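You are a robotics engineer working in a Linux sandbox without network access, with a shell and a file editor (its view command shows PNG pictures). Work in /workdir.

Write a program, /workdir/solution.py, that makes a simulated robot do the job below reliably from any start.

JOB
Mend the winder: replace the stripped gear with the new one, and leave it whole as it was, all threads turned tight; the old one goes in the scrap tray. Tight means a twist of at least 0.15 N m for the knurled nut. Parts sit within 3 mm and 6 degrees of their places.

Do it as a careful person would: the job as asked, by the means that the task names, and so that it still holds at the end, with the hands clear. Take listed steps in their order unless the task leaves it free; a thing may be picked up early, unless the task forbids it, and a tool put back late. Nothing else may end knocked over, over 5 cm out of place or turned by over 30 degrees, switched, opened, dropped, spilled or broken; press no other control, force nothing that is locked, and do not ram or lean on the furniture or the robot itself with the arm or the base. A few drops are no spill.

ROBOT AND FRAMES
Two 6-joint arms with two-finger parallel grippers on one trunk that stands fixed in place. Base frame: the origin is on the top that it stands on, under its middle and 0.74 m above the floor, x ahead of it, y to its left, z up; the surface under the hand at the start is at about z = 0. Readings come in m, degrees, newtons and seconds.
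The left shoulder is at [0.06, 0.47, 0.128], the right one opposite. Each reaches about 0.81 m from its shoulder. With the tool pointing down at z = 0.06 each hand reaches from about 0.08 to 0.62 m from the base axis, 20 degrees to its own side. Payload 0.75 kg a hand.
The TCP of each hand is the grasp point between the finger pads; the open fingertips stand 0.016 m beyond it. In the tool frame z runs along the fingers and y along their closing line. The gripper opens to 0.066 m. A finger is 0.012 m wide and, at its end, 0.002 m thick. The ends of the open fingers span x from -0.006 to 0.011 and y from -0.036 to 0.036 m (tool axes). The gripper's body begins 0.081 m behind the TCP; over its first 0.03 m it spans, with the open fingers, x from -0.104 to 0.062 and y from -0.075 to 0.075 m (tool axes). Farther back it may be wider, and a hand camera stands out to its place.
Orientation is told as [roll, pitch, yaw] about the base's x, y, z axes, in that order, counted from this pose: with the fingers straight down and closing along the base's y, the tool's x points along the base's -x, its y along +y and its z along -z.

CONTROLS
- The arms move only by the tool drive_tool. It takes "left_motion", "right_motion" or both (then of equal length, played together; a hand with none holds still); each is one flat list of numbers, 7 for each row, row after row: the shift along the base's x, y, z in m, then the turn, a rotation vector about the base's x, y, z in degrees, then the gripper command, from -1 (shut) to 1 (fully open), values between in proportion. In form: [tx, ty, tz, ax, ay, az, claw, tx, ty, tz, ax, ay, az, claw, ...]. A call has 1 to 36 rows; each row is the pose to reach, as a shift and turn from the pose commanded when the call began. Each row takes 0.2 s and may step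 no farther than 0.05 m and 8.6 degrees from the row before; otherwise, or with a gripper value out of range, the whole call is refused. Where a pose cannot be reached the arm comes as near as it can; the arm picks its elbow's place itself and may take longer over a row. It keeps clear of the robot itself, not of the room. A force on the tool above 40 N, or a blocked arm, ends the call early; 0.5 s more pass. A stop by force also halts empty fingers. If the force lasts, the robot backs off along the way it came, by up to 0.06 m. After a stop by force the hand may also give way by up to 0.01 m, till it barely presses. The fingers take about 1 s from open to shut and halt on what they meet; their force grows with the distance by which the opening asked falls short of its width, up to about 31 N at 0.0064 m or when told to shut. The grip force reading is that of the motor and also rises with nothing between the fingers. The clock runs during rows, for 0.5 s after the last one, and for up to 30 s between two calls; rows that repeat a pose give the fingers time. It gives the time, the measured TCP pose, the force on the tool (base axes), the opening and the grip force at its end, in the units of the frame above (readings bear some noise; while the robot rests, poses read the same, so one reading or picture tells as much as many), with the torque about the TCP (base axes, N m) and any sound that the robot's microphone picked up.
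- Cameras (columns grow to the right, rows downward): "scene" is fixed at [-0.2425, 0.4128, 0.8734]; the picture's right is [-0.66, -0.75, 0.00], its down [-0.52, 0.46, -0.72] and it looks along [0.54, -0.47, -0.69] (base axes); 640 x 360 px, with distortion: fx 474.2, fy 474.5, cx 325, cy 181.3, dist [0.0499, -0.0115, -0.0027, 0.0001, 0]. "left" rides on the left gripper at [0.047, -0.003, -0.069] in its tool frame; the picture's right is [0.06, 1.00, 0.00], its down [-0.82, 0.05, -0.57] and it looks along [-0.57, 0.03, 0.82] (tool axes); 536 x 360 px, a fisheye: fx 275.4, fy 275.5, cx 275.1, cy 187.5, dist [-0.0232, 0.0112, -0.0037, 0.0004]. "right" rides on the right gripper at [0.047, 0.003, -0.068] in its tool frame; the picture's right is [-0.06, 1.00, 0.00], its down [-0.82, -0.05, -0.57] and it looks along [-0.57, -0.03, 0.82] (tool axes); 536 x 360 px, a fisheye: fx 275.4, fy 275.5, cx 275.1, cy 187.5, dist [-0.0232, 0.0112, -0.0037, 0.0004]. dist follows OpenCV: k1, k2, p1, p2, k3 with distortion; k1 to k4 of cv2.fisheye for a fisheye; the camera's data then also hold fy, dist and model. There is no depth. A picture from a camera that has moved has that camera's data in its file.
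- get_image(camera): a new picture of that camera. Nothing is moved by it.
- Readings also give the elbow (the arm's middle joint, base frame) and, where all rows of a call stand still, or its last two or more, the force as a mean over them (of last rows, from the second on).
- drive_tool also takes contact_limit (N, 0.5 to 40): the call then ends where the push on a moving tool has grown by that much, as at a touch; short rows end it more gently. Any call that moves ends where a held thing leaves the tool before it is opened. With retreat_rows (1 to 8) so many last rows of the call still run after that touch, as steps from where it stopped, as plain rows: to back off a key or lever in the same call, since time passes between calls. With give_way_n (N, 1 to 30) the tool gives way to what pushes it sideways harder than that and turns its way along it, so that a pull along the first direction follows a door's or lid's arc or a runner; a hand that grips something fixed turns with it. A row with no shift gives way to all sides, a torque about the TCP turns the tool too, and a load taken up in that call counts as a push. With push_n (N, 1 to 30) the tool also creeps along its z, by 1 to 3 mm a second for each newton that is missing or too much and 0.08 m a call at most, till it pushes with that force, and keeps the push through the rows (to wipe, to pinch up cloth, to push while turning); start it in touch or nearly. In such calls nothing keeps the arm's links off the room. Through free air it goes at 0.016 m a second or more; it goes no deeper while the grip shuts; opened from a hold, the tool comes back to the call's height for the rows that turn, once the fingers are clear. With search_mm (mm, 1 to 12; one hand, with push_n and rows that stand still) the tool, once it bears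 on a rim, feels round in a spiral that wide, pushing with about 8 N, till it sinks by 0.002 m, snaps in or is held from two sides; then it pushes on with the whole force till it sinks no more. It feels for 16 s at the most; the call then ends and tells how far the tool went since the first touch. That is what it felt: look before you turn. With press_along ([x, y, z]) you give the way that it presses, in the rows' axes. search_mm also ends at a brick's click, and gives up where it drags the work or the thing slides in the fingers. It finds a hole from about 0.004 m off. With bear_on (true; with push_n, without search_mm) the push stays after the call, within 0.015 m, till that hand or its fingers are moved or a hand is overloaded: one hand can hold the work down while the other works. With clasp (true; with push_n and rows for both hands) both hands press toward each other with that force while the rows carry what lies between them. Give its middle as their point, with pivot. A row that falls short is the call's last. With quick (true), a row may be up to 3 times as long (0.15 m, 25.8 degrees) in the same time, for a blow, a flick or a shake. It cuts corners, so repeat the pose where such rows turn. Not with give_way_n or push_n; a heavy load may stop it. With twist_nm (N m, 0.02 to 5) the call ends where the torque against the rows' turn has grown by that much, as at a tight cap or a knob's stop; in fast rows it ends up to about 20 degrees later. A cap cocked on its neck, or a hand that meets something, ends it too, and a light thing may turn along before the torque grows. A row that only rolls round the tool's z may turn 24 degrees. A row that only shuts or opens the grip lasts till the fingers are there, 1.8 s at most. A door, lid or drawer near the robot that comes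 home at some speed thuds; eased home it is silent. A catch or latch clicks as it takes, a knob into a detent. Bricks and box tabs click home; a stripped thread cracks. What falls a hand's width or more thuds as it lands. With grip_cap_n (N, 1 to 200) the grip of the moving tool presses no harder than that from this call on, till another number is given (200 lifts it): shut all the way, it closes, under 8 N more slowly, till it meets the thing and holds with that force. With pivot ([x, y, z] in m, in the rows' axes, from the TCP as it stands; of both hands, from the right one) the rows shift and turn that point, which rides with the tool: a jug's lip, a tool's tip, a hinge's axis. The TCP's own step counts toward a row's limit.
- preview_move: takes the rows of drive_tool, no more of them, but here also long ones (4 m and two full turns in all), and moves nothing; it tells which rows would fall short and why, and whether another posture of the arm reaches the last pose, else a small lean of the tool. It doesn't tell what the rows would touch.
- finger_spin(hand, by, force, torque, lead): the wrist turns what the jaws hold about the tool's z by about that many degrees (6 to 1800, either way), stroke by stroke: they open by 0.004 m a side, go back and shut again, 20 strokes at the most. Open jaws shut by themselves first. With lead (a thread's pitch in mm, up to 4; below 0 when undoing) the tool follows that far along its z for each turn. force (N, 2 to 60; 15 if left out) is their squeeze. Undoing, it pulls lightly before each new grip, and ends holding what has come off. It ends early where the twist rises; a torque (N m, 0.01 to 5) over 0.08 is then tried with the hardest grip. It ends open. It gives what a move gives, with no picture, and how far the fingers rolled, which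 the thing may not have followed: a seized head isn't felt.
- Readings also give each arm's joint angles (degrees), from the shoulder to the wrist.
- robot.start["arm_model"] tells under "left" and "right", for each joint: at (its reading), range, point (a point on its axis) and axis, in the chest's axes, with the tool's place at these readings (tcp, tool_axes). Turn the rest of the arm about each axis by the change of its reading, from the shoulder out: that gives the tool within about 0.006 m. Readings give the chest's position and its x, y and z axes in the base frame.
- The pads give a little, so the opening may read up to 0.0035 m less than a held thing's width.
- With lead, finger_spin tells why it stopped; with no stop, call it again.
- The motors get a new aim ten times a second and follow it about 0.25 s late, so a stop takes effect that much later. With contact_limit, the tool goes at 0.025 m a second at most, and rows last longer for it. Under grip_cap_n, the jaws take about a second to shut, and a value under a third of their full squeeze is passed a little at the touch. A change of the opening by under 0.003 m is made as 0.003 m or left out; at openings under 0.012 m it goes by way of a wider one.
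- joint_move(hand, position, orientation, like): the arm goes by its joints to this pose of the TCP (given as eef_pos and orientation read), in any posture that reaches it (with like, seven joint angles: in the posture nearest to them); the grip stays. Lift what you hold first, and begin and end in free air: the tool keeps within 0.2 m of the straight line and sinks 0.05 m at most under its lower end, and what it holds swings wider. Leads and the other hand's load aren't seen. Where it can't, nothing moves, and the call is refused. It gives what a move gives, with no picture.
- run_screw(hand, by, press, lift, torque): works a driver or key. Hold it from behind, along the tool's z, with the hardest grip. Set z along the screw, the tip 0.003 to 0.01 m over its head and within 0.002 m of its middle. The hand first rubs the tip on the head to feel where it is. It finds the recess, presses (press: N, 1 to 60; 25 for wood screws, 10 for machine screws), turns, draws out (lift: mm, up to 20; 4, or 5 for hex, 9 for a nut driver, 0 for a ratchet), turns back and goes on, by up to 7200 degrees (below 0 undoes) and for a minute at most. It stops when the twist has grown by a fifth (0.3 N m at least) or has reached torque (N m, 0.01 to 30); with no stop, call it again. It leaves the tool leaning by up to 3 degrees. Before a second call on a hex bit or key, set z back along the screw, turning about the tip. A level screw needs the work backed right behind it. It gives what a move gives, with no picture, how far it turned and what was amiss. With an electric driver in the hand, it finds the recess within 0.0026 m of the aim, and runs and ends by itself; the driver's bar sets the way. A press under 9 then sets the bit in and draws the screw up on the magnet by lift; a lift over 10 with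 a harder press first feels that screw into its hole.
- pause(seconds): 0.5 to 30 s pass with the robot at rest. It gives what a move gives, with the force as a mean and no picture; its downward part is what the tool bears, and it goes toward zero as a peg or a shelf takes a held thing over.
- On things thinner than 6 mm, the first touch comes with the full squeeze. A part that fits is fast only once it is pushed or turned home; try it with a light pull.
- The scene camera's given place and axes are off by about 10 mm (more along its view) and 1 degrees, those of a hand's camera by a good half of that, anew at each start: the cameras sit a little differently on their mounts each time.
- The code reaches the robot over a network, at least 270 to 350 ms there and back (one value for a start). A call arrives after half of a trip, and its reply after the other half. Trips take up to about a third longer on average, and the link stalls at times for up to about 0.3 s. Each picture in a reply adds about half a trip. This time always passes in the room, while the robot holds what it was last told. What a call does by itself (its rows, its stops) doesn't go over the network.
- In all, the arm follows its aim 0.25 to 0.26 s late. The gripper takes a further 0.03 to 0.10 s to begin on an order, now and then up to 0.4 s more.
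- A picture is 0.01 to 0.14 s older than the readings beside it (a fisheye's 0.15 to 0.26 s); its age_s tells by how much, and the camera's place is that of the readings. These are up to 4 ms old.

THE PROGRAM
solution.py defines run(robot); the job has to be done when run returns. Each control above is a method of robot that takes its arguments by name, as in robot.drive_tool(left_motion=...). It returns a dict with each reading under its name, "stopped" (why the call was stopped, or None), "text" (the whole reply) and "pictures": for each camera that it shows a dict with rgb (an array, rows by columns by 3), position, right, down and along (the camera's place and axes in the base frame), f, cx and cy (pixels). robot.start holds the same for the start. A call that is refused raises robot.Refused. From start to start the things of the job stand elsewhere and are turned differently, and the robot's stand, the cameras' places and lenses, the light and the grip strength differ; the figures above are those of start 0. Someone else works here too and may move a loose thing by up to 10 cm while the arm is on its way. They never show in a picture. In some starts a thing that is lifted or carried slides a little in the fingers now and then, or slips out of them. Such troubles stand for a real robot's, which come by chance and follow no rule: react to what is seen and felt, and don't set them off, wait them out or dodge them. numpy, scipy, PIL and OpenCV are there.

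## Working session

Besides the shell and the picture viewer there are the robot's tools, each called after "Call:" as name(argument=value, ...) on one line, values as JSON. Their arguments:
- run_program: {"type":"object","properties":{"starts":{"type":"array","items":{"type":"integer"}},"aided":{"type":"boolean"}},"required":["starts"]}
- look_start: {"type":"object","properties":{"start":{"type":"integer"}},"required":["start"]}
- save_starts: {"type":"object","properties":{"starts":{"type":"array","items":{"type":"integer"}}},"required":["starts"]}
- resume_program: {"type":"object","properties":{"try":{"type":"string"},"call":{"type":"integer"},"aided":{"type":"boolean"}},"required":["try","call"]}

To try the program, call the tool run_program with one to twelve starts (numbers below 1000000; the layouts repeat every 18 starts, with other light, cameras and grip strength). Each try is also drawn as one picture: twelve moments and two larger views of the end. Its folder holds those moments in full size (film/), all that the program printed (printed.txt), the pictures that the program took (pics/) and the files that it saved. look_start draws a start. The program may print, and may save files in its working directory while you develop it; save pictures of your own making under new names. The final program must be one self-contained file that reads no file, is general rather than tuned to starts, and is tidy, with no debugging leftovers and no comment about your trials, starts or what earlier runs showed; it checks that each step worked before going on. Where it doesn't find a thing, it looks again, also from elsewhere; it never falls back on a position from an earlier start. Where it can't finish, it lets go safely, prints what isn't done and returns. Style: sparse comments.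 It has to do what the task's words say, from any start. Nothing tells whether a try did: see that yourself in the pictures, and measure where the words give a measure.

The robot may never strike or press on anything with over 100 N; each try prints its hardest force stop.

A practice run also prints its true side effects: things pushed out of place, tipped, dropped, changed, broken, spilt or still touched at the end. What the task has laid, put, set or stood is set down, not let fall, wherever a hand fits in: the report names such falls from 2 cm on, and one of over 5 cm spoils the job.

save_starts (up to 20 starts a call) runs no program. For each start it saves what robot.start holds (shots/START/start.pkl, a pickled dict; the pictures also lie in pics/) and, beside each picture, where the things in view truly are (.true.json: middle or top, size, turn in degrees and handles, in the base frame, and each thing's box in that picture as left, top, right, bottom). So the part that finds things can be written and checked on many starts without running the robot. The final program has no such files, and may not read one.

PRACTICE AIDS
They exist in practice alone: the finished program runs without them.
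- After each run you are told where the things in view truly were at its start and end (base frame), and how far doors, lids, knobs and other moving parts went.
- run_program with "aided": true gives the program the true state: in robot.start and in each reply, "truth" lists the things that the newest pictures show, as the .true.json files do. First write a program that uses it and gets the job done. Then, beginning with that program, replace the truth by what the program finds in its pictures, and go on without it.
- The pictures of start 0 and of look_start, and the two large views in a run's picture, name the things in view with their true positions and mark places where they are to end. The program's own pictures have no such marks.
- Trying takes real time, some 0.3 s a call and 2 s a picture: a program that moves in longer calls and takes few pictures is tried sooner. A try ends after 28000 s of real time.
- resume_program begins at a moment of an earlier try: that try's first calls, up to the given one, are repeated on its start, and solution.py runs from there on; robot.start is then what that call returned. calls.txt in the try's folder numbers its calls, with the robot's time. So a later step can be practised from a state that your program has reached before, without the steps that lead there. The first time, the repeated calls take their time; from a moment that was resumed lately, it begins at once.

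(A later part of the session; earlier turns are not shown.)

```bash
cd /workdir; cat src/a_geom.py src/b_vision.py
```

```text
"""Mend the yarn winder: strip it down, swap the middle gear, and build it up again."""
from contextlib import suppress
from functools import partial

import cv2
import numpy as np
from scipy import ndimage
from scipy.spatial.transform import Rotation

MM = 0.001
DEG = np.pi / 180
UP = np.array([0.0, 0.0, 1.0])
LEVEL = np.array([1.0, 1.0, 0.0])
ORIGIN = np.zeros(3)
TOOL_DOWN = np.diag([-1.0, 1.0, -1.0])


class Trouble(Exception):
    """A step could not be finished."""


class Setback(Trouble):
    """A step went wrong in a way that a fresh attempt may mend."""


# ---------------------------------------------------------------- poses

def pose(p=(0, 0, 0), R=None):
    T = np.eye(4)
    T[:3, 3] = p
    if R is not None:
        T[:3, :3] = R
    return T


def turn(v):
    return cv2.Rodrigues(np.array(v, float))[0]


def rotvec(R):
    return Rotation.from_matrix(R[:3, :3]).as_rotvec()


def flat(x=0.0, y=0.0, z=0.0, yaw=0.0):
    return pose((x, y, z), turn(UP * yaw))


def hand_pose(p, yaw):
    return pose(p, turn(UP * yaw) @ TOOL_DOWN)


def inv(T):
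    return pose(-T[:3, :3].T @ T[:3, 3], T[:3, :3].T)


def apply(T, P):
    return np.asarray(P, float) @ T[:3, :3].T + T[:3, 3]


def shifted(T, d):
    return pose(T[:3, 3] + d, T[:3, :3])


def nudged(T, x):
    """Shift by x[:3] and turn by x[3:] about the pose's own origin, in the outer axes."""
    return pose(T[:3, 3] + x[:3], turn(x[3:6]) @ T[:3, :3])


def gap_between(A, B):
    return np.r_[A[:3, 3] - B[:3, 3], rotvec(A[:3, :3] @ B[:3, :3].T)]


def is_near(A, B, distance, angle):
    d = gap_between(A, B)
    return norm(d[:3]) < distance and norm(d[3:]) < angle


def wrap(a, period=2 * np.pi):
    return (a + period / 2) % period - period / 2


def yaw_of(T):
    return np.arctan2(T[1, 0] - T[0, 1], T[0, 0] + T[1, 1])


def hand_yaw(T):
    return yaw_of(T[:3, :3] @ TOOL_DOWN)


def tilt_of(T):
    return np.arccos(np.clip(T[2, 2], -1, 1))


def lean_of(H):
    """The turn that takes a hand from straight down to this pose."""
    return rotvec(H @ inv(hand_pose(ORIGIN, hand_yaw(H))))


def pitched(angle):
    return pose(R=turn([0, angle, 0]))


def raised(T, height):
    return shifted(T, UP * height)


def lattice(lo, hi, step):
    """A grid of points on the level z = 0."""
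    x, y = np.meshgrid(*(np.arange(a, b + step / 2, step) for a, b in zip(lo, hi)), indexing="ij")
    return np.dstack([x, y, 0 * x])


def unit(v):
    return v / np.maximum(np.linalg.norm(v, axis=-1, keepdims=True), 1e-12)


def norm(v):
    return float(np.linalg.norm(v))


# ---------------------------------------------------------------- solids

class Box:
    def __init__(self, colour, lo, hi, edges=True):
        self.colour, self.edges = colour, edges
        self.lo, self.hi = np.array(lo) * MM, np.array(hi) * MM

    def hit(self, eye, rays):
        step = 1 / np.where(np.abs(rays) < 1e-12, 1e-12, rays)
        a, b = (self.lo - eye) * step, (self.hi - eye) * step
        enter = np.minimum(a, b)
        t = enter.max(1)
        return np.where((t < np.maximum(a, b).min(1)) & (t > 0), t, np.inf), enter.argmax(1) == 2

    def bounds(self):
        return (self.lo + self.hi) / 2, norm(self.hi - self.lo) / 2

    def point(self, c):
        return self.lo + c * (self.hi - self.lo)

    def cloud(self):
        counts = 2 + ((self.hi - self.lo) / (12 * MM)).astype(int)
        return self.point(np.indices(counts).reshape(3, -1).T / (counts - 1))

    def outline(self, eye, spacing):
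        spots, ways = [], []
        for k in range(3):
            n = max(1, int((self.hi[k] - self.lo[k]) / spacing))
            for a, b in ((0, 0), (0, 1), (1, 0), (1, 1)):
                c = np.zeros((n, 3))
                c[:, k], c[:, k - 1], c[:, k - 2] = (np.arange(n) + 0.5) / n, a, b
                spots.append(c)
                ways.append(np.tile(np.eye(3)[k], (n, 1)))
        return np.vstack(spots), np.vstack(ways)


class Round:
    """An upright cylinder or cut cone."""

    def __init__(self, colour, x, y, z0, z1, r0, r1=None, edges=True):
        self.colour, self.edges = colour, edges
        self.at = np.array([x, y]) * MM
        self.z0, self.z1, self.r0, self.r1 = z0 * MM, z1 * MM, r0 * MM, (r0 if r1 is None else r1) * MM
        self.slope = (self.r1 - self.r0) / (self.z1 - self.z0)

    def hit(self, eye, rays):
        o, dz = eye[:2] - self.at, np.where(np.abs(rays[:, 2]) < 1e-12, 1e-12, rays[:, 2])
        r = self.r0 + self.slope * (eye[2] - self.z0)
        a = rays[:, 0] ** 2 + rays[:, 1] ** 2 - (self.slope * dz) ** 2
        a = np.where(np.abs(a) < 1e-12, 1e-12, a)
        b = rays[:, :2] @ o - r * self.slope * dz
        disc = b * b - a * (o @ o - r * r)
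        t = (-b - np.sqrt(np.maximum(disc, 0))) / a
        z = eye[2] + t * dz
        side = np.where((disc > 0) & (t > 0) & (z > self.z0) & (z < self.z1), t, np.inf)
        level, radius = (self.z1, self.r1) if eye[2] > self.z0 else (self.z0, self.r0)
        t = (level - eye[2]) / dz
        cap = np.where((t > 0) & (((o + t[:, None] * rays[:, :2]) ** 2).sum(1) < radius ** 2), t, np.inf)
        return np.minimum(side, cap), cap < side

    def bounds(self):
        return np.r_[self.at, (self.z0 + self.z1) / 2], np.hypot(max(self.r0, self.r1), (self.z1 - self.z0) / 2)

    def point(self, c):
        r = self.r0 + (self.r1 - self.r0) * c[:, 2:]
        return np.hstack([self.at + r * c[:, :2], self.z0 + (self.z1 - self.z0) * c[:, 2:]])

    def cloud(self):
        a, z = np.mgrid[0:2 * np.pi:17j, 0:1:(2 + int((self.z1 - self.z0) / (12 * MM))) * 1j].reshape(2, -1)
        return self.point(np.c_[np.cos(a), np.sin(a), z])

    def outline(self, eye, spacing):
        spots, ways = [], []
        for level, radius in ((0, self.r0), (1, self.r1)):
            n = max(10, int(9 * radius / spacing))
            a = np.arange(n) * 2 * np.pi / n
            spots.append(np.c_[np.cos(a), np.sin(a), np.full(n, level)])
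            ways.append(np.c_[-np.sin(a), np.cos(a), np.zeros(n)])
        o = eye[:2] - self.at
        k = (self.r0 + self.slope * (eye[2] - self.z0)) / max(norm(o), 1e-9)
        n = int(1.4 * (self.z1 - self.z0) / spacing)
        if abs(k) < 1 and n:
            for a in np.arctan2(o[1], o[0]) + np.array([-1, 1]) * np.arccos(k):
                spots.append(np.c_[np.full(n, np.cos(a)), np.full(n, np.sin(a)), (np.arange(n) + 0.5) / n])
                ways.append(np.tile(unit(np.array([self.slope * np.cos(a), self.slope * np.sin(a), 1])), (n, 1)))
        return np.vstack(spots), np.vstack(ways)


class Cog(Round):
    """A toothed disc with a gap on its x axis; its teeth count as edges once their turn is known."""

    def __init__(self, colour, height, teeth):
        super().__init__(colour, 0, 0, 0, height, teeth - 2.3, edges=False)
        self.teeth, self.tip = teeth, (teeth + 2) * MM

    def rim(self, xy):
        from_gap = np.abs(wrap(np.arctan2(xy[:, 1], xy[:, 0]) * self.teeth))
        return np.interp(from_gap, [45 * DEG, 148 * DEG], [self.r0, self.tip])

    def hit(self, eye, rays):
        t, cap = super().hit(eye, rays)
        dz = np.where(np.abs(rays[:, 2]) < 1e-12, 1e-12, rays[:, 2])
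        for k, level in enumerate(np.linspace(0, self.z1, 9)[::-1 if eye[2] > 0 else 1]):
            s = (level - eye[2]) / dz
            xy = eye[:2] + s[:, None] * rays[:, :2]
            inside = (s > 0) & (s < t) & (np.hypot(*xy.T) < self.rim(xy))
            t, cap = np.where(inside, s, t), np.where(inside, k == 0, cap)
        return t, cap

    def bounds(self):
        return UP * self.z1 / 2, np.hypot(self.tip, self.z1 / 2)

    def point(self, c):
        return np.c_[self.rim(c)[:, None] * c[:, :2], self.z1 * c[:, 2]]

    def outline(self, eye, spacing):
        a = (2 * np.pi * np.arange(self.teeth)[:, None] + np.array([-125, -90, 90, 125, 180]) * DEG).ravel() / self.teeth
        spots, next_spots = (np.c_[np.cos(b), np.sin(b), np.full(len(a), eye[2] > 0)] for b in (a, a + 1e-4))
        return spots, unit(self.point(next_spots) - self.point(spots))


class Bore(Round):
    """A hole's mouth: it is shaded like a wall."""

    def __init__(self, colour, x, y, z, radius):
        super().__init__(colour, x, y, z, z + 0.05, radius)

    def hit(self, eye, rays):
        return super().hit(eye, rays)[0], np.zeros(len(rays), bool)

# ---------------------------------------------------------------- pictures

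TABLE, CREAM, WHITE, STEEL, GREY, SLATE, GREEN, BLUE, GOLD, ORANGE, WOOD, RED = range(12)
# Mean and spread of log(R/G), log(B/G) and log brightness, counted from the table top's.
PAINT = np.array([
    [0.00, 0.00, -0.10, 0.030, 0.035, 0.40],
    [0.05, -0.08, -0.10, 0.035, 0.040, 0.45],
    [0.00, 0.02, 0.05, 0.030, 0.040, 0.35],
    [0.00, 0.03, -0.30, 0.040, 0.050, 0.50],
    [0.01, 0.04, -1.00, 0.050, 0.060, 0.45],
    [-0.19, 0.11, -0.50, 0.070, 0.060, 0.40],
    [-0.60, 0.00, -0.70, 0.180, 0.090, 0.40],
    [-0.33, 0.45, -0.50, 0.120, 0.130, 0.40],
    [0.22, -0.68, -0.40, 0.120, 0.160, 0.50],
    [0.35, -0.73, -0.70, 0.080, 0.150, 0.45],
    [0.22, -0.35, -0.35, 0.060, 0.080, 0.35],
    [0.85, -0.05, -0.80, 0.220, 0.100, 0.40]], np.float32)
ACROSS = np.array([[0, 1], [-1, 0]])


def tone(rgb):
    level = np.log(np.maximum(rgb, 0) + 8)
    return np.stack([level[..., 0] - level[..., 1], level[..., 2] - level[..., 1], level.mean(-1)], -1)


def sample(image, uv):
    uv = uv.astype(np.float32)
    return cv2.remap(image, uv[..., 0], uv[..., 1], cv2.INTER_CUBIC, borderMode=cv2.BORDER_REPLICATE)


class View:
    """A picture from a hand's fisheye camera."""

    def __init__(self, picture, white=None):
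        self.rgb = picture["rgb"].astype(np.float32)
        self.f = np.array([picture["f"], picture["fy"]])
        self.centre = np.array([picture["cx"], picture["cy"]])
        self.lens = np.array(picture["dist"], float)
        u, _, vt = np.linalg.svd(np.array([picture["right"], picture["down"], picture["along"]]).T)
        self.told = pose(picture["position"], u @ vt)
        self.height, self.width = self.rgb.shape[:2]
        y, x = np.mgrid[:self.height, :self.width]
        self.free = (np.hypot(x - self.centre[0], y - self.centre[1]) < 1.04 * self.f[0]).astype(np.uint8)
        self.raw = tone(cv2.GaussianBlur(self.rgb, (0, 0), 1.0))
        self.white = white

    def table_tone(self, cam):
        """The commonest light tone where the table should be in sight."""
        tones, seen = self.tones_at(cam, lattice((0.08, -0.45), (0.48, 0.45), 0.005))
        tones = tones[seen]
        tones = tones[tones[:, 2] > np.percentile(tones[:, 2], 80) - 0.35]
        white = np.median(tones, 0)
        for _ in range(4):
            off = np.linalg.norm(tones[:, :2] - white[:2], axis=1)
            white = np.median(tones[off <= max(0.035, np.percentile(off, 20))], 0)
        return white

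    def misfit(self, colour, tones):
        return (((tones - self.white - PAINT[colour, ..., :3]) / PAINT[colour, ..., 3:]) ** 2).sum(-1)

    def project(self, P):
        r = np.maximum(np.hypot(P[:, 0], P[:, 1]), 1e-9)
        a = np.arctan2(r, P[:, 2])
        return self.centre + self.f * P[:, :2] * (a * self.bend(np.minimum(a, 1.5)) / r)[:, None]

    def bend(self, a):
        k, a2 = self.lens, a * a
        return 1 + a2 * (k[0] + a2 * (k[1] + a2 * (k[2] + a2 * k[3])))

    def rays(self, uv):
        m = (uv - self.centre) / self.f
        a = r = np.maximum(np.linalg.norm(m, axis=1), 1e-9)
        for _ in range(3):
            a = r / self.bend(np.minimum(a, 1.5))
        return np.c_[m * (np.sin(a) / r)[:, None], np.cos(a)]

    def sees(self, uv):
        x, y = np.round(uv).astype(int).T
        inside = (x > 2) & (x < self.width - 3) & (y > 2) & (y < self.height - 3)
        return inside & (self.free[y.clip(0, self.height - 1), x.clip(0, self.width - 1)] > 0)

    def tones_at(self, cam, points, image=None):
        """The tones at a grid of points, and whether each is in the picture."""
        uv, shape = self.project(apply(inv(cam), points.reshape(-1, 3))), points.shape[:2]
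        return sample(self.raw if image is None else image, uv.reshape(*shape, 2)), self.sees(uv).reshape(shape)

    def normals(self, P, ways):
        uv = self.project(P)
        return uv, unit(self.project(P + 1e-4 * ways) - uv) @ ACROSS

    def profiles(self, uv, normals, reach):
        """Along each normal: the places tried, the colours before and after, and the slope between."""
        s = np.arange(-reach - 3, reach + 3.1, 0.5)
        at = uv[:, None] + s[:, None] * normals[:, None]
        rgb = sum(sample(self.rgb, at + k * (normals @ ACROSS)[:, None]) for k in (-1.2, 0, 1.2)) / 3
        cut = [rgb[:, k:k + len(s) - 12] for k in range(13)]
        before, after = sum(cut[:4]) / 4, sum(cut[9:]) / 4
        slope = ((cut[7] + cut[8] - cut[4] - cut[5]) * unit(after - before)).sum(-1) / 3
        return s[6:-6], before, after, slope


def best_step(s, slope, score):
    """The best scoring peak of each slope, to a fraction of a pixel."""
    peak = np.zeros(slope.shape, bool)
    peak[:, 1:-1] = (slope[:, 1:-1] >= slope[:, :-2]) & (slope[:, 1:-1] > slope[:, 2:])
    score = score * peak
    i, k = np.arange(len(slope)), score.argmax(1).clip(1, len(s) - 2)
    a, b, c = slope[i, k - 1], slope[i, k], slope[i, k + 1]
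    return s[k] + (0.25 * (a - c) / np.minimum(a - 2 * b + c, -1e-6)).clip(-0.5, 0.5), score[i, k]


def cast(cam, rays, scene):
    """What each ray meets first: its distance, its colour and whether it faces up."""
    rays = rays @ cam[:3, :3].T
    depth = np.where(rays[:, 2] < -1e-6, -(cam[2, 3] + 2 * MM) / np.minimum(rays[:, 2], -1e-6), 9.0)
    colour, top = np.full(len(rays), TABLE), np.ones(len(rays), bool)
    for T, solids in scene:
        eye, ways = apply(inv(T), cam[:3, 3]), rays @ T[:3, :3]
        for solid in solids:
            middle, radius = solid.bounds()
            along = ways @ (middle - eye)
            k = np.flatnonzero(along ** 2 > (middle - eye) @ (middle - eye) - radius ** 2)
            t, cap = solid.hit(eye, ways[k])
            near = t < depth[k]
            k = k[near]
            depth[k], colour[k], top[k] = t[near], solid.colour, cap[near] & (abs(T[2, 2]) > 0.7)
    return depth, colour, top


class Edges:
    """Points on the edges of a scene that a camera should see, and where the picture has them."""

    def __init__(self, view, cam, scene, wanted, reach):
        rows = [np.zeros((0, 14))]
        for i in wanted:
            M = inv(cam) @ scene[i][0]
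            eye = inv(M)[:3, 3]
            for j, solid in enumerate(scene[i][1]):
                if solid.edges:
                    spots, ways = solid.outline(eye, 3 * MM)
                    P = solid.point(spots)
                    rows.append(np.c_[np.tile([i, j], (len(P), 1)), spots, P, apply(M, P), ways @ M[:3, :3].T])
        rows = np.vstack(rows)
        uv, n = view.normals(rows[:, 8:11], rows[:, 11:])
        keep = view.sees(uv + 3 * n) & view.sees(uv - 3 * n)
        rows, uv, n = rows[keep], uv[keep], n[keep]
        wide = max(3.5, 0.7 * reach)
        probes = uv[:, None] + np.array([-wide, -0.6, 0, 0.6, wide])[:, None] * n[:, None]
        depth, colour, top = (a.reshape(-1, 5) for a in cast(cam, view.rays(probes.reshape(-1, 2)), scene))
        even = (top[:, 0] == top[:, 1]) & (top[:, 3] == top[:, 4])
        vivid = colour[:, [1, 3]].max(1) > STEEL
        keep = ((depth[:, 2] > np.linalg.norm(rows[:, 8:11], axis=1) - 0.7 * MM)
                & (colour[:, 0] == colour[:, 1]) & (colour[:, 3] == colour[:, 4])
                & np.where(colour[:, 1] != colour[:, 3], vivid | even, even & (top[:, 1] != top[:, 3])))
        self.rows, self.uv, self.normal = rows[keep], uv[keep], n[keep]
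        self.owner, self.point = self.rows[:, 0].astype(int), self.rows[:, 5:8]
        self.aim, self.found = self.uv, np.zeros(len(self.uv), bool)
        if keep.any():
            self.seek(view, colour[keep][:, [1, 3]], top[keep][:, [1, 3]].astype(float), reach)

    def seek(self, view, colour, top, reach):
        s, before, after, slope = view.profiles(self.uv, self.normal, reach)
        before, after = tone(before), tone(after)
        a, b = PAINT[colour[:, 0]], PAINT[colour[:, 1]]
        change = b[:, :3] - a[:, :3]
        change[:, 2] += 0.4 * (top[:, 1] - top[:, 0])
        weight = change / (a[:, 3:] ** 2 + b[:, 3:] ** 2)
        weight /= (weight * change).sum(1, keepdims=True)
        step = ((after - before) * weight[:, None]).sum(-1)
        miss = view.misfit(colour[:, :1], before) + view.misfit(colour[:, 1:], after)
        score = np.minimum(step, 1.2) * np.exp(-miss / 40 - 0.3 * (s / reach) ** 2) * (slope > 3) * slope / (abs(slope) + 6)
        shift, score = best_step(s, slope, score)
        self.aim, self.found = self.uv + shift[:, None] * self.normal, score > 0.15

    def offsets(self, view, cam, poses):
        M = (inv(cam) @ np.array(poses))[self.owner]
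        P = (M[:, :3, :3] @ self.point[:, :, None])[:, :, 0] + M[:, :3, 3]
        return ((view.project(P) - self.aim) * self.normal).sum(1)


def robust_step(residual, x, information, scale, use, noise=1.0):
    """One Gauss-Newton step with outliers weighted down and a prior around zero."""
    r0 = residual(x)[use]
    J = np.array([(residual(x + 1e-5 * e)[use] - r0) / 1e-5 for e in np.eye(len(x))]).T
    step = np.zeros(len(x))
    for _ in range(6):
        w = 1 / (1 + ((r0 + J @ step) / scale) ** 2) / noise ** 2
        H = (J.T * w) @ J + information
        step = -np.linalg.solve(H, (J.T * w) @ r0 + information @ x)
    return x + step, H


def tooth_phase(view, cam, T, cog, scene, play):
    """For a gear near the pose T: its pose with a gap on its x axis, and how clear its teeth are."""
    face = UP * cog.z1 * (apply(inv(T), cam[:3, 3])[2] > 0)
    a = np.arange(8 * cog.teeth) * 2 * np.pi / (8 * cog.teeth)
    ring = np.c_[np.cos(a), np.sin(a), 0 * a]
    near = apply(inv(cam) @ T, face + ring * cog.r0)
    clear = cast(cam, unit(near), scene)[0] > np.linalg.norm(near, axis=1) - 6 * MM
    shifts = lattice((-play, -play), (play, play), 0.4 * MM).reshape(-1, 3)
    rim, seen = view.tones_at(cam, apply(T, face + shifts[:, None] + ring * (cog.r0 + 2 * MM)))
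    inner, _ = view.tones_at(cam, apply(T, face + shifts[:, None] + ring * (cog.r0 - 1.7 * MM)))
    gaps, use = np.minimum(np.linalg.norm(rim - inner, axis=-1), 0.35), clear & seen
    wave = ((gaps - ndimage.uniform_filter1d(gaps, 8, mode="wrap")) * use) @ np.exp(1j * cog.teeth * a)
    k = np.abs(wave).argmax()
    return T @ flat(*shifts[k], np.angle(wave[k]) / cog.teeth), abs(wave[k]) / max(use[k].sum(), len(a) / 3)


def toothed_discs(light, cell, cog):
    """The cells of a top view that lie within a ring of the cog's teeth."""
    n = int(1.2 * cog.tip / cell)
    x, y = np.mgrid[-n:n + 1, -n:n + 1] * cell
    ring = np.exp(1j * cog.teeth * np.arctan2(y, x) - (np.hypot(x, y) / MM - cog.teeth) ** 2 / 4)
    fine = ((light - cv2.blur(light, (5, 5))) / 0.05).clip(-1, 1)
    match = np.hypot(cv2.filter2D(fine, -1, ring.real), cv2.filter2D(fine, -1, ring.imag)) / np.abs(ring).sum()
    middles = (match > 0.19) & (match == ndimage.maximum_filter(match, n))
    return middles.any() & (ndimage.distance_transform_edt(~middles) * cell < cog.tip)


class Search:
    """A patch of the table as a picture shows it, in which a thing is sought by its colours and shape."""

    def __init__(self, view, cam, others, thing, centre, span, likely=None):
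        self.cam, self.others, self.thing = cam, others, thing
        cloud = np.vstack([apply(T, solid.cloud()) for T, solids in thing for solid in solids])
        self.middle = (cloud.min(0) + cloud.max(0)) / 2
        self.radius = np.linalg.norm(cloud - self.middle, axis=1).max()
        self.cell = max(self.radius / 24, 1.2 * norm(cam[:3, 3] - centre) / view.f[0])
        self.half, self.play = int(1.7 * self.radius / self.cell) + 3, int(0.4 * self.radius / self.cell) + 1
        self.border = self.half + self.play
        span += self.border * self.cell
        self.grid = lattice((-span, -span), (span, span), self.cell) + centre
        self.rays = unit(apply(inv(cam), self.grid))
        tones, self.seen = view.tones_at(cam, self.grid)
        if likely:
            self.seen &= likely(self.grid)
        behind = np.full(self.seen.shape, TABLE)
        self.depth, behind[self.seen], _ = cast(cam, self.rays[self.seen], others)
        rival = np.minimum(view.misfit(behind, tones), 12)
        self.odds = {c: (((rival - view.misfit(c, tones)) / 6).clip(-1, 1) * self.seen).astype(np.float32)
                     for c in {solid.colour for _, solids in thing for solid in solids}}
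        for cog in (solid for _, solids in thing for solid in solids if isinstance(solid, Cog)):
            odds = self.odds[cog.colour]
            odds[toothed_discs(tones[..., 2], self.cell, cog) & self.seen & (odds > -0.7)] = 1
        self.alike = np.maximum(np.max(list(self.odds.values()), 0), 0)

    def window(self, image, at, half):
        return image[at[0] - half:at[0] + half + 1, at[1] - half:at[1] + half + 1] if half else image

    def draw(self, T, rays):
        return cast(self.cam, rays, [(T @ M, solids) for M, solids in self.thing])

    def scores(self, at, rest, yaw, half):
        """Draw the thing lying one way at a cell; gives its pose, its area, and how it fits when shifted about."""
        eye, ray = self.cam[:3, 3], self.rays[tuple(at)]
        way, T = self.cam[:3, :3] @ ray, flat(yaw=yaw) @ rest
        ground = max(0, eye[2] + way[2] * cast(self.cam, ray[None], self.others)[0][0])
        ground *= ground < 0.052 and self.radius < 0.07
        middle = apply(T, self.middle)
        T = shifted(T, eye + way * (middle[2] + ground - eye[2]) / way[2] - middle)
        rays = self.window(self.rays, at, self.half)
        colour = self.draw(T, rays.reshape(-1, 3))[1].reshape(rays.shape[:2])
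        inside = colour != TABLE
        halo = ndimage.binary_dilation(inside, iterations=max(2, self.half // 8)) & ~inside
        pairs = [(odds if half else odds.clip(-0.1, 1), colour == c) for c, odds in self.odds.items()]
        pairs.append((-self.alike, halo if half else 0.5 * halo))
        return T, inside, sum(cv2.matchTemplate(self.window(odds, at, half), mask.astype(np.float32), cv2.TM_CCORR)
                              for odds, mask in pairs)

    def match(self, at, rest, yaw):
        """The score, cell, yaw, pose and share of fitting area at the best place near a cell."""
        at = at.clip(self.border, len(self.grid) - self.border - 1)
        T, inside, score = self.scores(at, rest, yaw, self.border)
        step = np.array(np.unravel_index(score.argmax(), score.shape)) - self.play
        area = max((inside & self.window(self.seen, at + step, self.half)).sum(), 0.6 * inside.sum(), 1)
        return score.max(), at + step, yaw, shifted(T, np.r_[step * self.cell, 0]), score.max() / area

    def best(self, rest, yaws):
        """The pose that fits best for the thing lying one way at about one of the yaws, and how well it fits."""
        found, middle = [], np.array(self.seen.shape) // 2
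        maps = np.array([self.scores(middle, rest, yaw, 0)[2] for yaw in yaws])
        top = maps.max(0)
        peaks = np.argwhere((top == ndimage.maximum_filter(top, self.half)) & (top > 0.3 * max(top.max(), 1)))
        for i, j in sorted(peaks, key=lambda at: -top[tuple(at)])[:4]:
            near = np.unique((maps[:, i, j].argmax() + np.array([0, -1, 1, 6, 12, 18])) % len(yaws))
            trial = max((self.match(np.array([i, j]) + self.half, rest, yaw) for yaw in yaws[near]), key=lambda t: t[0])
            for turns in ((0, -10, -5, 5, 10), (0, -2.5, 2.5)) if len(yaws) > 1 else [(0,)]:
                trial = max((self.match(trial[1], rest, trial[2] + d * DEG) for d in turns), key=lambda t: t[0])
            found.append(trial)
        return max(found, key=lambda t: t[0] * np.clip(t[4], 0, 1))[3:] if found else (None, 0)

    def evidence(self, T):
        """How much of the patch the thing explains at a pose, and how far the cells that it covers agree."""
        depth, colour, _ = self.draw(T, self.rays[self.seen])
        odds = np.concatenate([odds[self.seen][(colour == c) & (depth < self.depth + 2 * MM)] for c, odds in self.odds.items()])
        return odds.sum(), odds.sum() / (np.abs(odds).sum() + 5)


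# ---------------------------------------------------------------- fingers

def finger_corners(gap, side):
    """One finger's outline from its far root over the tip to its near shoulder, in the tool frame."""
    corners = np.array([[-12.9, 0, -41.6], [-3.1, 0, 16], [6.9, 0, 16], [6.9, 1.5, 16], [16.4, 11.5, -21.6]]) * MM
    return (corners + [0, gap / 2, 0]) * [1, side, 1]


def finger_edges(gap):
    points, ways = [], []
    for side in (1, -1):
        c = finger_corners(gap, side)
        for a, b, t in ((0, 1, np.linspace(0.2, 0.96, 25)), (1, 2, np.linspace(0.2, 0.8, 10)),
                        (3, 4, np.linspace(0.06, 0.7, 20))):
            points.append(c[a] + t[:, None] * (c[b] - c[a]))
            ways.append(np.tile(-side * unit(c[b] - c[a]), (len(t), 1)))
    return np.vstack(points), np.vstack(ways)


def hide_fingers(view, mount, gap):
    hidden = np.zeros_like(view.free)
    for side in (1, -1):
        c = finger_corners(gap, side)
        shoulder, out = c[3] + 0.7 * (c[4] - c[3]), np.array([0, 0.15 * side, 0])
        root = c[0] + 0.5 * (c[0] - c[1])
        ring = np.array([root, c[1], c[2], c[3], shoulder, shoulder + out, root + out, root])
        P = np.vstack([np.linspace(a, b, 12) for a, b in zip(ring, ring[1:])])
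        cv2.fillPoly(hidden, [np.round(view.project(apply(inv(mount), P))).astype(np.int32)], 1)
    view.free[cv2.dilate(hidden, np.ones((5, 5), np.uint8)) > 0] = 0


def find_mount(view, told, gap):
    """The camera's true place on the hand, from the fingers in its picture; None if they are unclear."""
    points, ways = finger_edges(gap)

    def outline(x):
        M = inv(nudged(told, x))
        return view.normals(apply(M, points), ways @ M[:3, :3].T)

    def contrast(x):
        uv, n = outline(x)
        inside, outside = sample(view.raw[..., 2], np.array([uv - 4 * n, uv + 4 * n]))
        return (outside - inside).clip(-1, 1).sum()

    grid = np.mgrid[-12:12.1:1.5, -12:12.1:1.5, -12:12.1:6].reshape(3, -1).T * MM
    x = max((np.r_[told[:3, :3] @ g, 0, 0, 0] for g in grid), key=contrast)
    information = np.diag(1 / np.array([4 * MM] * 3 + [0.6 * DEG] * 3) ** 2)
    for reach in (12, 8, 5, 3, 2, 2):
        uv, n = outline(x)
        s, before, after, slope = view.profiles(uv, n, reach)
        shift, score = best_step(s, slope, slope * (after.sum(-1) > before.sum(-1)) / (before.mean(-1) + 10))
        aim, use = uv + shift[:, None] * n, (score > 0.2) & view.sees(uv)
        x, _ = robust_step(lambda y: ((outline(y)[0] - aim) * n).sum(1), x, information, 0.2 * reach, use, 0.5)
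    good = use & (np.abs(((outline(x)[0] - aim) * n).sum(1)) < 0.8)
    tips = np.r_[25:35, 80:90]
    return nudged(told, x) if good.mean() > 0.75 and good[tips].mean() > 0.7 else None
```

```bash
cd /workdir; cat src/c_model.py src/d_arm.py
```

```text
# ---------------------------------------------------------------- the parts, in mm; the winder's x runs from crank to cone

def slack(xy, z, tilt, yaw):
    return np.array([xy * MM, xy * MM, z * MM, tilt * DEG, tilt * DEG, yaw * DEG])


FIXED, LAID, MOUNTED, HELD, TUMBLED = (slack(*s) for s in (
    (0, 0, 0, 0), (4, 0.5, 0.7, 4), (0.5, 3, 1.5, 3), (1.5, 1.5, 2, 2), (10, 12, 10, 10)))
PAD = np.array([0, 0, 8 * MM])


class Grip:
    """A place for the finger pads on a part: x, height and yaw, what the shut fingers read there, and their spare room."""

    def __init__(self, x, z, yaw, width, room=18):
        self.T, self.width, self.opening = flat(x * MM, 0, z * MM, yaw * DEG), width * MM, (width + room) * MM

    def hand(self, yaw=0.0, lean=0.0):
        return self.T @ flat(yaw=yaw) @ pitched(-lean) @ pose(R=TOOL_DOWN) @ pose(-PAD)


class Part:
    """
    home: its place on the winder. period: the turn after which it looks the same, 0 if it is round.
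    grip: where it is held when upright; handle: where it is held to be stood up again.
    mouths: its heights on the way home at which a shaft, pin, stud or tooth has to enter.
    tilts: the ways it can lie, each a turn about x and y and a height; the first is upright.
    """

    def __init__(self, name, solids, home=(0, 0, 0), period=0, grip=None, handle=None, mouths=(), tilts=((0, 0, 0),)):
        self.name, self.solids, self.period, self.grip, self.handle = name, solids, period * DEG, grip, handle
        self.home, self.mouths = pose(np.array(home) * MM), np.array(mouths) * MM
        self.cloud = np.vstack([solid.cloud() for solid in solids])
        self.cog = next((solid for solid in solids if isinstance(solid, Cog)), None)
        self.rests = [raised(self.grounded(pose(R=turn([x * DEG, 0, 0])) @ pitched(y * DEG)), z * MM) for x, y, z in tilts]
        self.seated = self.fallen = False
        self.strokes_out = 0
        self.place(None, None, FIXED)

    def grounded(self, T):
        return raised(T, -apply(T, self.cloud)[:, 2].min())

    def place(self, parent, T, loose):
        """parent carries the part (None is the table); loose is how far T may be off, in the parent's axes."""
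        self.parent, self.T, self.slack, self.lost = parent, T, loose, T is None


def tray(colour, x0, x1, y, foot, floor, top, wall):
    walls = [((x0, -y), (x1, wall - y)), ((x0, y - wall), (x1, y)), ((x0, -y), (x0 + wall, y)), ((x1 - wall, -y), (x1, y))]
    return [Box(colour, (x0, -y, foot), (x1, y, floor), edges=False)] + [Box(colour, (*a, foot), (*b, top)) for a, b in walls]


def make_parts():
    body = [Box(SLATE, (-134.4, -59.6, 3.5), (134.4, 59.6, 17.2)), *tray(CREAM, -120, 90, 51.5, 17.2, 18, 44, 3),
            Round(GREY, -55, 0, 18, 26, 36, edges=False), Round(GREY, -55, 0, 20, 43.5, 11.8), Round(GREY, -55, 0, 20, 78.5, 6.7),
            Round(GREY, 41, 0, 18, 26, 16, edges=False), Round(GREY, 41, 0, 20, 43, 9.5), Round(GREY, 41, 0, 20, 70, 5.8),
            Round(STEEL, 3, 0, 10, 41, 3), Round(STEEL, 115, 30, 17, 98, 1.5, edges=False),
            Box(STEEL, (113, 20, 98), (117, 40, 117), edges=False)]
    for x, y in ((77, -33), (-106, 33)):
        body += [Round(CREAM, x, y, 10, 43.9, 7), Round(STEEL, x, y, 40, 61, 3)]
    cover = [Box(CREAM, (-105, -51.5, 0), (105, 51.5, 4.9)), Box(CREAM, (4.5, -29.6, 3), (15.3, 29.6, 21))]
    crank = [Round(RED, 0, 0, 0, 22, 11.8), Box(RED, (-49, -6.9, 14), (0, 6.9, 20)), Round(WOOD, -49.2, 0, 20.5, 51, 8.7)]
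    cone = [Round(GREEN, 0, 0, 0, 15, 12, edges=False), Round(GREEN, 0, 0, 15, 18, 29.9), Round(GREEN, 0, 0, 18, 94, 19.8, 14.5)]
    leaning = [(x, 0, z) for z, tilts in ((0, (0, -14, 14, -28, 28, -42, 42)), (44, (0, -25, 25))) for x in tilts]
    any_way = [(x, y, 0) for y, step in ((0, 45), (-45, 60), (45, 60), (-90, 360), (90, 360)) for x in range(0, 360, step)]

    def nut(name, x, y):
        return Part(name, [Round(GOLD, 0, 0, 0, 13.8, 13.1)], (x, y, 49), 0, Grip(0, 12, 0, 24.4, 17), Grip(0, 7, 0, 24.4),
                    [61], [(0, y, 0) for y in (0, 45, 90)])

    def gear(name, colour):
        solids = [Cog(colour, 8, 22), Round(colour, 0, 0, 8, 25, 9), Bore(colour, 0, 0, 25, 4.2)]
        return Part(name, solids, (3, 0, 18), 0, Grip(0, 19, 0, 16.6), Grip(0, 4, 0, 46.5), [70, 41, 26],
                    [(0, y, 0) for y in (0, 131, 180)])

    return [
        Part("winder", body, period=360, tilts=[(0, 0, 3.5)]),
        Part("cone", cone, (41, 0, 56), 0, Grip(0, 61, 0, 33.6, 24), Grip(0, 61, 0, 33.6, 24), [70],
             [(0, y, 0) for y in (0, 40, 70, 101, 130, 180)]),
        Part("crank", crank, (-55, 0, 64), 360, Grip(0, 11, 180, 22.7), Grip(-49.2, 38, 0, 16.4), [78.5],
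             [(0, -19, 0), (180, 26, 0), *any_way]),
        nut("cone nut", 77, -33),
        nut("crank nut", -106, 33),
        Part("cover", cover, (-15, 0, 44), 360, Grip(9.9, 16, 90, 11.2), None, [78.5, 70, 61], leaning + [(0, -11, 0), (0, 11, 0)]),
        gear("old gear", ORANGE),
        gear("new gear", WHITE),
        Part("scrap tray", tray(RED, -65, 65, 55, 0, 4, 35, 4), period=180),
        Part("spares tray", tray(BLUE, -60, 60, 60, 0, 4, 14, 4), period=90)]


# ---------------------------------------------------------------- arms

JOINTS = [0, 1, 3, 4, 5, 6]
LOWEST, HIGHEST = np.array([[-170, -100, 15, -100, 20, -168], [170, 68, 175, 100, 120, 168]]) * DEG
OPEN = 0.066


def read_pose(reply, side):
    R = Rotation.from_euler("xyz", reply[side + "_orientation"], degrees=True).as_matrix()
    return pose(reply[side + "_eef_pos"], R @ TOOL_DOWN)


def hand_cloud(opening):
    """Points on the fingers (their tips first), the camera and the gripper's body, in the tool frame."""
    y = min(opening, OPEN) / MM / 2
    points = [(x, side * out, z) for out, z in ((y + 1, 16), (y + 12, -22), (y + 40, -45)) for x in (-6, 8) for side in (-1, 1)]
    points += [(x, y, -55) for x in (30, 65) for y in (-18, 18)]
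    points += [(x, y, -81) for x in range(-100, 61, 32) for y in (-60, -20, 20, 60)]
    points += [(x, y, z) for x in (-60, 60) for y in (-50, 50) for z in (-130, -200)]
    return np.array(points) * MM


class Arm:
    """One arm. Its joints read q and truly stand at q + bias; they are told aim, and sag and stick short of it."""

    def __init__(self, robot, side):
        self.robot, self.side = robot, side
        start = robot.start
        model, chest = start["arm_model"][side], np.array(start["chest position"])
        self.signs = np.r_[np.ones(5), np.sign(np.dot(model["axis"][6], model["tool_axes"][2]))]
        self.zero = np.array(model["at"])[JOINTS] * DEG * self.signs
        self.points = np.array(model["point"])[JOINTS] + chest
        self.axes = unit(np.array(model["axis"])[JOINTS]) * self.signs[:, None]
        u, _, vt = np.linalg.svd(np.array(model["tool_axes"]).T)
        self.tool = pose(model["tcp"] + chest, u @ vt)
        self.shoulder = self.points[1]
        self.length = norm(self.points[2] - self.points[1]) + norm(self.points[4] - self.points[2])
        self.wrist = norm(self.tool[:3, 3] - self.points[4])
        self.bias, self.snapped = np.zeros(6), False
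        self.take(start)
        self.reckon()
        self.mount = inv(read_pose(start, side)) @ View(start["pictures"][side]).told
        self.seen_at, self.opening, self.white = self.q, self.gap, None
        self.rest = hand_pose((0.3, 0.95 * self.shoulder[1], 0.28), 0)

    # ------------------------------------------------------------ geometry

    def chain(self, q):
        T, points, axes = np.eye(4), [], []
        for p, a, angle in zip(self.points, self.axes, q - self.zero):
            points.append(apply(T, p))
            axes.append(T[:3, :3] @ a)
            R = turn(a * angle)
            T = T @ pose(p - R @ p, R)
        return T @ self.tool, np.array(points), np.array(axes)

    def forward(self, q):
        return self.chain(q)[0]

    def jacobian(self, q):
        T, points, axes = self.chain(q)
        return T, np.vstack([np.cross(axes, T[:3, 3] - points).T, axes.T])

    def solve(self, goal, q):
        for _ in range(25):
            T, J = self.jacobian(q)
            step = np.linalg.solve(J.T @ J + 2e-5 * np.eye(6), J.T @ gap_between(goal, T))
            q = q + step * min(1, 0.3 / max(norm(step), 1e-9))
            if norm(step) < 1e-4:
                break
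        return q

    @property
    def hand(self):
        return self.forward(self.q + self.bias)

    def wrist_at(self, T):
        return T[:3, 3] - self.wrist * T[:3, 2]

    def spare_reach(self, T):
        return self.length - norm(self.wrist_at(T) - self.shoulder)

    def bearing(self, p):
        return np.arctan2(p[..., 1] - self.shoulder[1], p[..., 0] - self.shoulder[0])

    def roll_at(self, T):
        return wrap(self.bearing(T[:3, 3]) - hand_yaw(T))

    def can_reach(self, T):
        if self.spare_reach(T) < 3 * MM:
            return False
        q = self.solve(T, np.array([self.bearing(self.wrist_at(T)), 0.3, 1.5, 0, 1.3, self.roll_at(T)]))
        return is_near(self.forward(q), T, MM, DEG) and (q > LOWEST).all() and (q < HIGHEST).all()

    def within_reach(self, T, margin=4 * MM):
        out = self.wrist_at(T) - self.shoulder
        most = np.sqrt((self.length - margin) ** 2 - out[2] ** 2)
        return shifted(T, out * LEVEL * min(0, most / norm(out[:2]) - 1))

    def leaning(self, T, margin=7 * MM):
        """The pose, with the fingers tipped outward by up to 4 degrees if it takes that to reach it."""
        hinge = flat(*apply(T, PAD), self.bearing(T[:3, 3]))
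        lean = np.clip((margin - self.spare_reach(T)) / (0.9 * self.wrist), 0, 4 * DEG)
        return hinge @ pitched(-lean) @ inv(hinge) @ T

    def between(self, start, goal, pace):
        """Even steps from pose to pose, turning the way that keeps the wrist's roll in its range."""
        sweep = wrap(self.bearing(goal[:3, 3]) - self.bearing(start[:3, 3])) - self.roll_at(goal) + self.roll_at(start)
        shift, yaw, lean = goal[:3, 3] - start[:3, 3], hand_yaw(start), lean_of(start)
        tip = lean_of(goal) - lean
        n = int(np.ceil(max(norm(shift) / pace, norm(tip + UP * sweep) / (7.2 * DEG), 1e-6)))
        return [nudged(hand_pose(start[:3, 3] + t * shift, yaw + t * sweep), np.r_[ORIGIN, lean + t * tip])
                for t in np.linspace(0, 1, n + 1)]

    def by_wrist(self, goal, point, level=0.0):
        """The goal, tipped a little about a point of the hand so that the stiff big joints need not turn back."""
        pivot, wrist = apply(goal, point), self.wrist_at(self.hand)
        stem = self.wrist_at(goal) - pivot
        if norm((wrist - pivot - stem) * LEVEL) > 3.5 * MM or norm(lean_of(goal)) > 10 * DEG:
            return goal
        new = (wrist - pivot) * LEVEL
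        new[2] = np.sqrt(stem @ stem - new @ new)
        R = turn(np.cross(unit(stem), unit(new)))
        rise = wrist[2] - pivot[2] - new[2]
        return pose(pivot + R @ (goal[:3, 3] - pivot) + UP * rise * (abs(rise) < level), R @ goal[:3, :3])

    # ------------------------------------------------------------ soft joints

    def give(self, q):
        """How far each joint sags under the arm's weight, and how far it trails its command while it moves."""
        T, points, axes = self.chain(q)
        levers, hand = np.cross(axes, UP), T[:3, 3] - points[4]
        upper, fore = (points[2] - points[1]) @ levers[1], (points[4] - points[2]) @ levers[1]
        load = fore + 0.74 * upper + 0.13 * hand @ levers[1]
        sag = [0, 0.45 - 3.47 * load, -0.18 - 1.46 * (fore + 0.64 * hand @ levers[1]), *(-2.4 * levers[3:5] @ hand), 0]
        return np.array(sag) * DEG, np.array([0.2, 2.05 * load - 0.12, 0.44, 0.08, 0.05, 0.35]) * DEG

    def take(self, reply):
        """Note a reply's readings; the pose is read more finely than the joints, so it refines them."""
        side, self.stopped = self.side, reply.get("stopped")
        q = np.array(reply[side + "_joint angles"])[JOINTS] * DEG * self.signs
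        T, J = self.jacobian(q)
        w = 1 / np.array([0.1 * MM] * 3 + [0.06 * DEG] * 3) ** 2
        error = gap_between(read_pose(reply, side), T)
        self.q = q + np.linalg.solve((J.T * w) @ J + np.eye(6) / (0.08 * DEG) ** 2, (J.T * w) @ error)
        self.gap = reply[side + "_finger_gap"]
        self.borne = reply.get(side + "_mean force", reply[side + "_wrist_force"])[2]
        self.snapped |= "snap" in str(reply.get("heard"))

    def reckon(self):
        """Guess where the command lies after a call that set it by itself."""
        self.aim, self.unsure = self.q + self.give(self.q)[0], np.diag(slack(4, 6, 0.8, 0.8) ** 2)
        self.command = self.forward(self.aim)

    def learn(self, start, path):
        """After a move through free air, what the hand missed its goal by tells where the command really lies."""
        moved = np.abs(np.diff([start, *path[:-1], self.q], axis=0)).sum(0)
        T, J = self.jacobian(self.q)
        self.unsure = self.unsure + (J * (0.003 * moved) ** 2) @ J.T
        error = gap_between(T, self.forward(path[-1]))
        if (np.abs(error) > 2 * np.sqrt(np.diag(self.unsure)) + slack(8, 10, 3, 4)).any():
            self.unsure = self.unsure + np.diag(slack(3, 4, 0.6, 0.6) ** 2)
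            raise Setback(f"the {self.side} hand was held up on its way")
        sticking = np.where(moved > np.array([0.3, 0.3, 0.3, -1, -1, 0.3]) * DEG, 0.22 * DEG, 2 * DEG)
        gain = self.unsure @ np.linalg.inv(self.unsure + (J * sticking ** 2) @ J.T + np.diag(slack(0.5, 0.5, 0.1, 0.1) ** 2))
        self.command, self.unsure = nudged(self.command, gain @ error), self.unsure - gain @ self.unsure
        self.aim = self.solve(self.command, self.aim)

    # ------------------------------------------------------------ moves

    def drive(self, rows, **options):
        """rows: shifts and turns from the present command, each with an opening. False if a twist ended it."""
        motion = [round(float(v), 5) for d, gap in rows for v in (*d[:3], *d[3:] / DEG, 2 * min(gap, OPEN) / OPEN - 1)]
        try:
            self.take(self.robot.drive_tool(**{self.side + "_motion": motion}, **options))
        except self.robot.Refused as why:
            self.stopped, options = str(why), {}
        self.opening, self.command = rows[-1][1], nudged(self.command, rows[-1][0])
        if self.stopped:
            self.reckon()
            if "twist_nm" not in options:
                raise Setback(self.stopped)
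        return not self.stopped

    def send(self, aims, opening=None, **options):
        """Drive through joint commands, a row for each or more where one would be too long."""
        opening, poses = self.opening if opening is None else opening, [self.command]
        for aim in aims:
            last = poses[-1]
            d = gap_between(self.forward(aim), last)
            n = int(np.ceil(max(norm(d[:3]) / 0.048, norm(d[3:]) / (8.4 * DEG), 1e-6)))
            poses += [nudged(last, d * k / n) for k in range(1, n + 1)]
        self.aim = aims[-1]
        while len(poses) > 1:
            steps = [gap_between(T, self.command) for T in poses[1:37]]
            n = next((k for k, d in enumerate(steps) if norm(d[3:]) > 170 * DEG), len(steps))
            self.drive([(d, opening) for d in steps[:n]], **options)
            poses = poses[n:]

    def move(self, *goals, pace=0.03, free=True, **options):
        """Along straight lines through the goals, each joint told ahead by its sag and friction; free: it touches nothing."""
        path, T, start = [self.q], self.hand, self.q
        for goal in goals:
            d = gap_between(goal, T)
            n = int(np.ceil(max(norm(d[:3]) / pace, norm(d[3:]) / (7.5 * DEG), 1e-6)))
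            for k in range(1, n + 1):
                path.append(self.solve(self.within_reach(nudged(T, d * k / n), MM), path[-1] + self.bias) - self.bias)
            T = goal
        q, way, aims = start, np.zeros(6), []
        for step in path[1:]:
            sag, friction = self.give(step)
            going = np.abs(step - q) > 0.04 * DEG
            way, q = np.where(going, np.sign(step - q), way), np.where(going, step, q)
            aims.append(q + sag + way * friction)
        self.send(aims + aims[-1:] * 2 + ([q + sag] if free else []), **options)
        if free:
            self.learn(start, path[1:])

    def rise(self, height, pace=0.02, free=False):
        self.move(self.within_reach(self.leaning(raised(self.hand, height), 3 * MM), 2 * MM), pace=pace, free=free)

    def glide(self, goal, point=ORIGIN, pace=0.008, **options):
        self.move(self.by_wrist(goal, point), pace=pace, **options)

    def align(self, goal, point, close=1.2 * MM, free=True):
        """Edge a point of the hand up to a nearby goal unless it is as close as it can be set; gives how far off it was."""
        miss, twist = apply(goal, point) - apply(self.hand, point), gap_between(goal, self.hand)[3:]
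        if norm(miss) > 15 * MM or norm(twist) > 12 * DEG:
            raise Setback("the work has shifted")
        if norm(miss[:2]) > close or abs(miss[2]) > 2 * MM or norm(twist) > 1.8 * DEG:
            self.move(self.by_wrist(goal, point, 1.5 * MM), pace=0.008, free=free)
        return norm(miss * [1, 1, 0.5])

    def jaws(self, opening):
        self.send([self.aim], opening)

    def relax(self):
        self.send([self.q + self.give(self.q)[0]] * 2)

    def roll(self, *steps, **options):
        """Steps about and along the wrist's own axis: each a reading for its roll, an opening and a depth."""
        axis, rows, last = self.command[:3, 2], [], self.aim[5]
        for angle, opening, depth in steps:
            n = max(1, int(np.ceil(abs(angle - last) / (23 * DEG))))
            rows += [(np.r_[axis * depth, axis * (a - self.aim[5])], opening) for a in np.linspace(last, angle, n + 1)[1:]]
            last = angle
        done = self.drive(rows, **options)
        if done:
            self.aim = self.solve(self.command, np.r_[self.aim[:5], last])
        return done

    def spin(self, torque):
        """Screw down what lies between the fingers; True if the twist reached the torque."""
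        try:
            self.take(self.robot.finger_spin(hand=self.side, by=720, force=20, torque=torque, lead=1))
        except self.robot.Refused as why:
            raise Setback(str(why)) from None
        self.reckon()
        self.opening = self.gap
        return "rose to the torque" in str(self.stopped)
```

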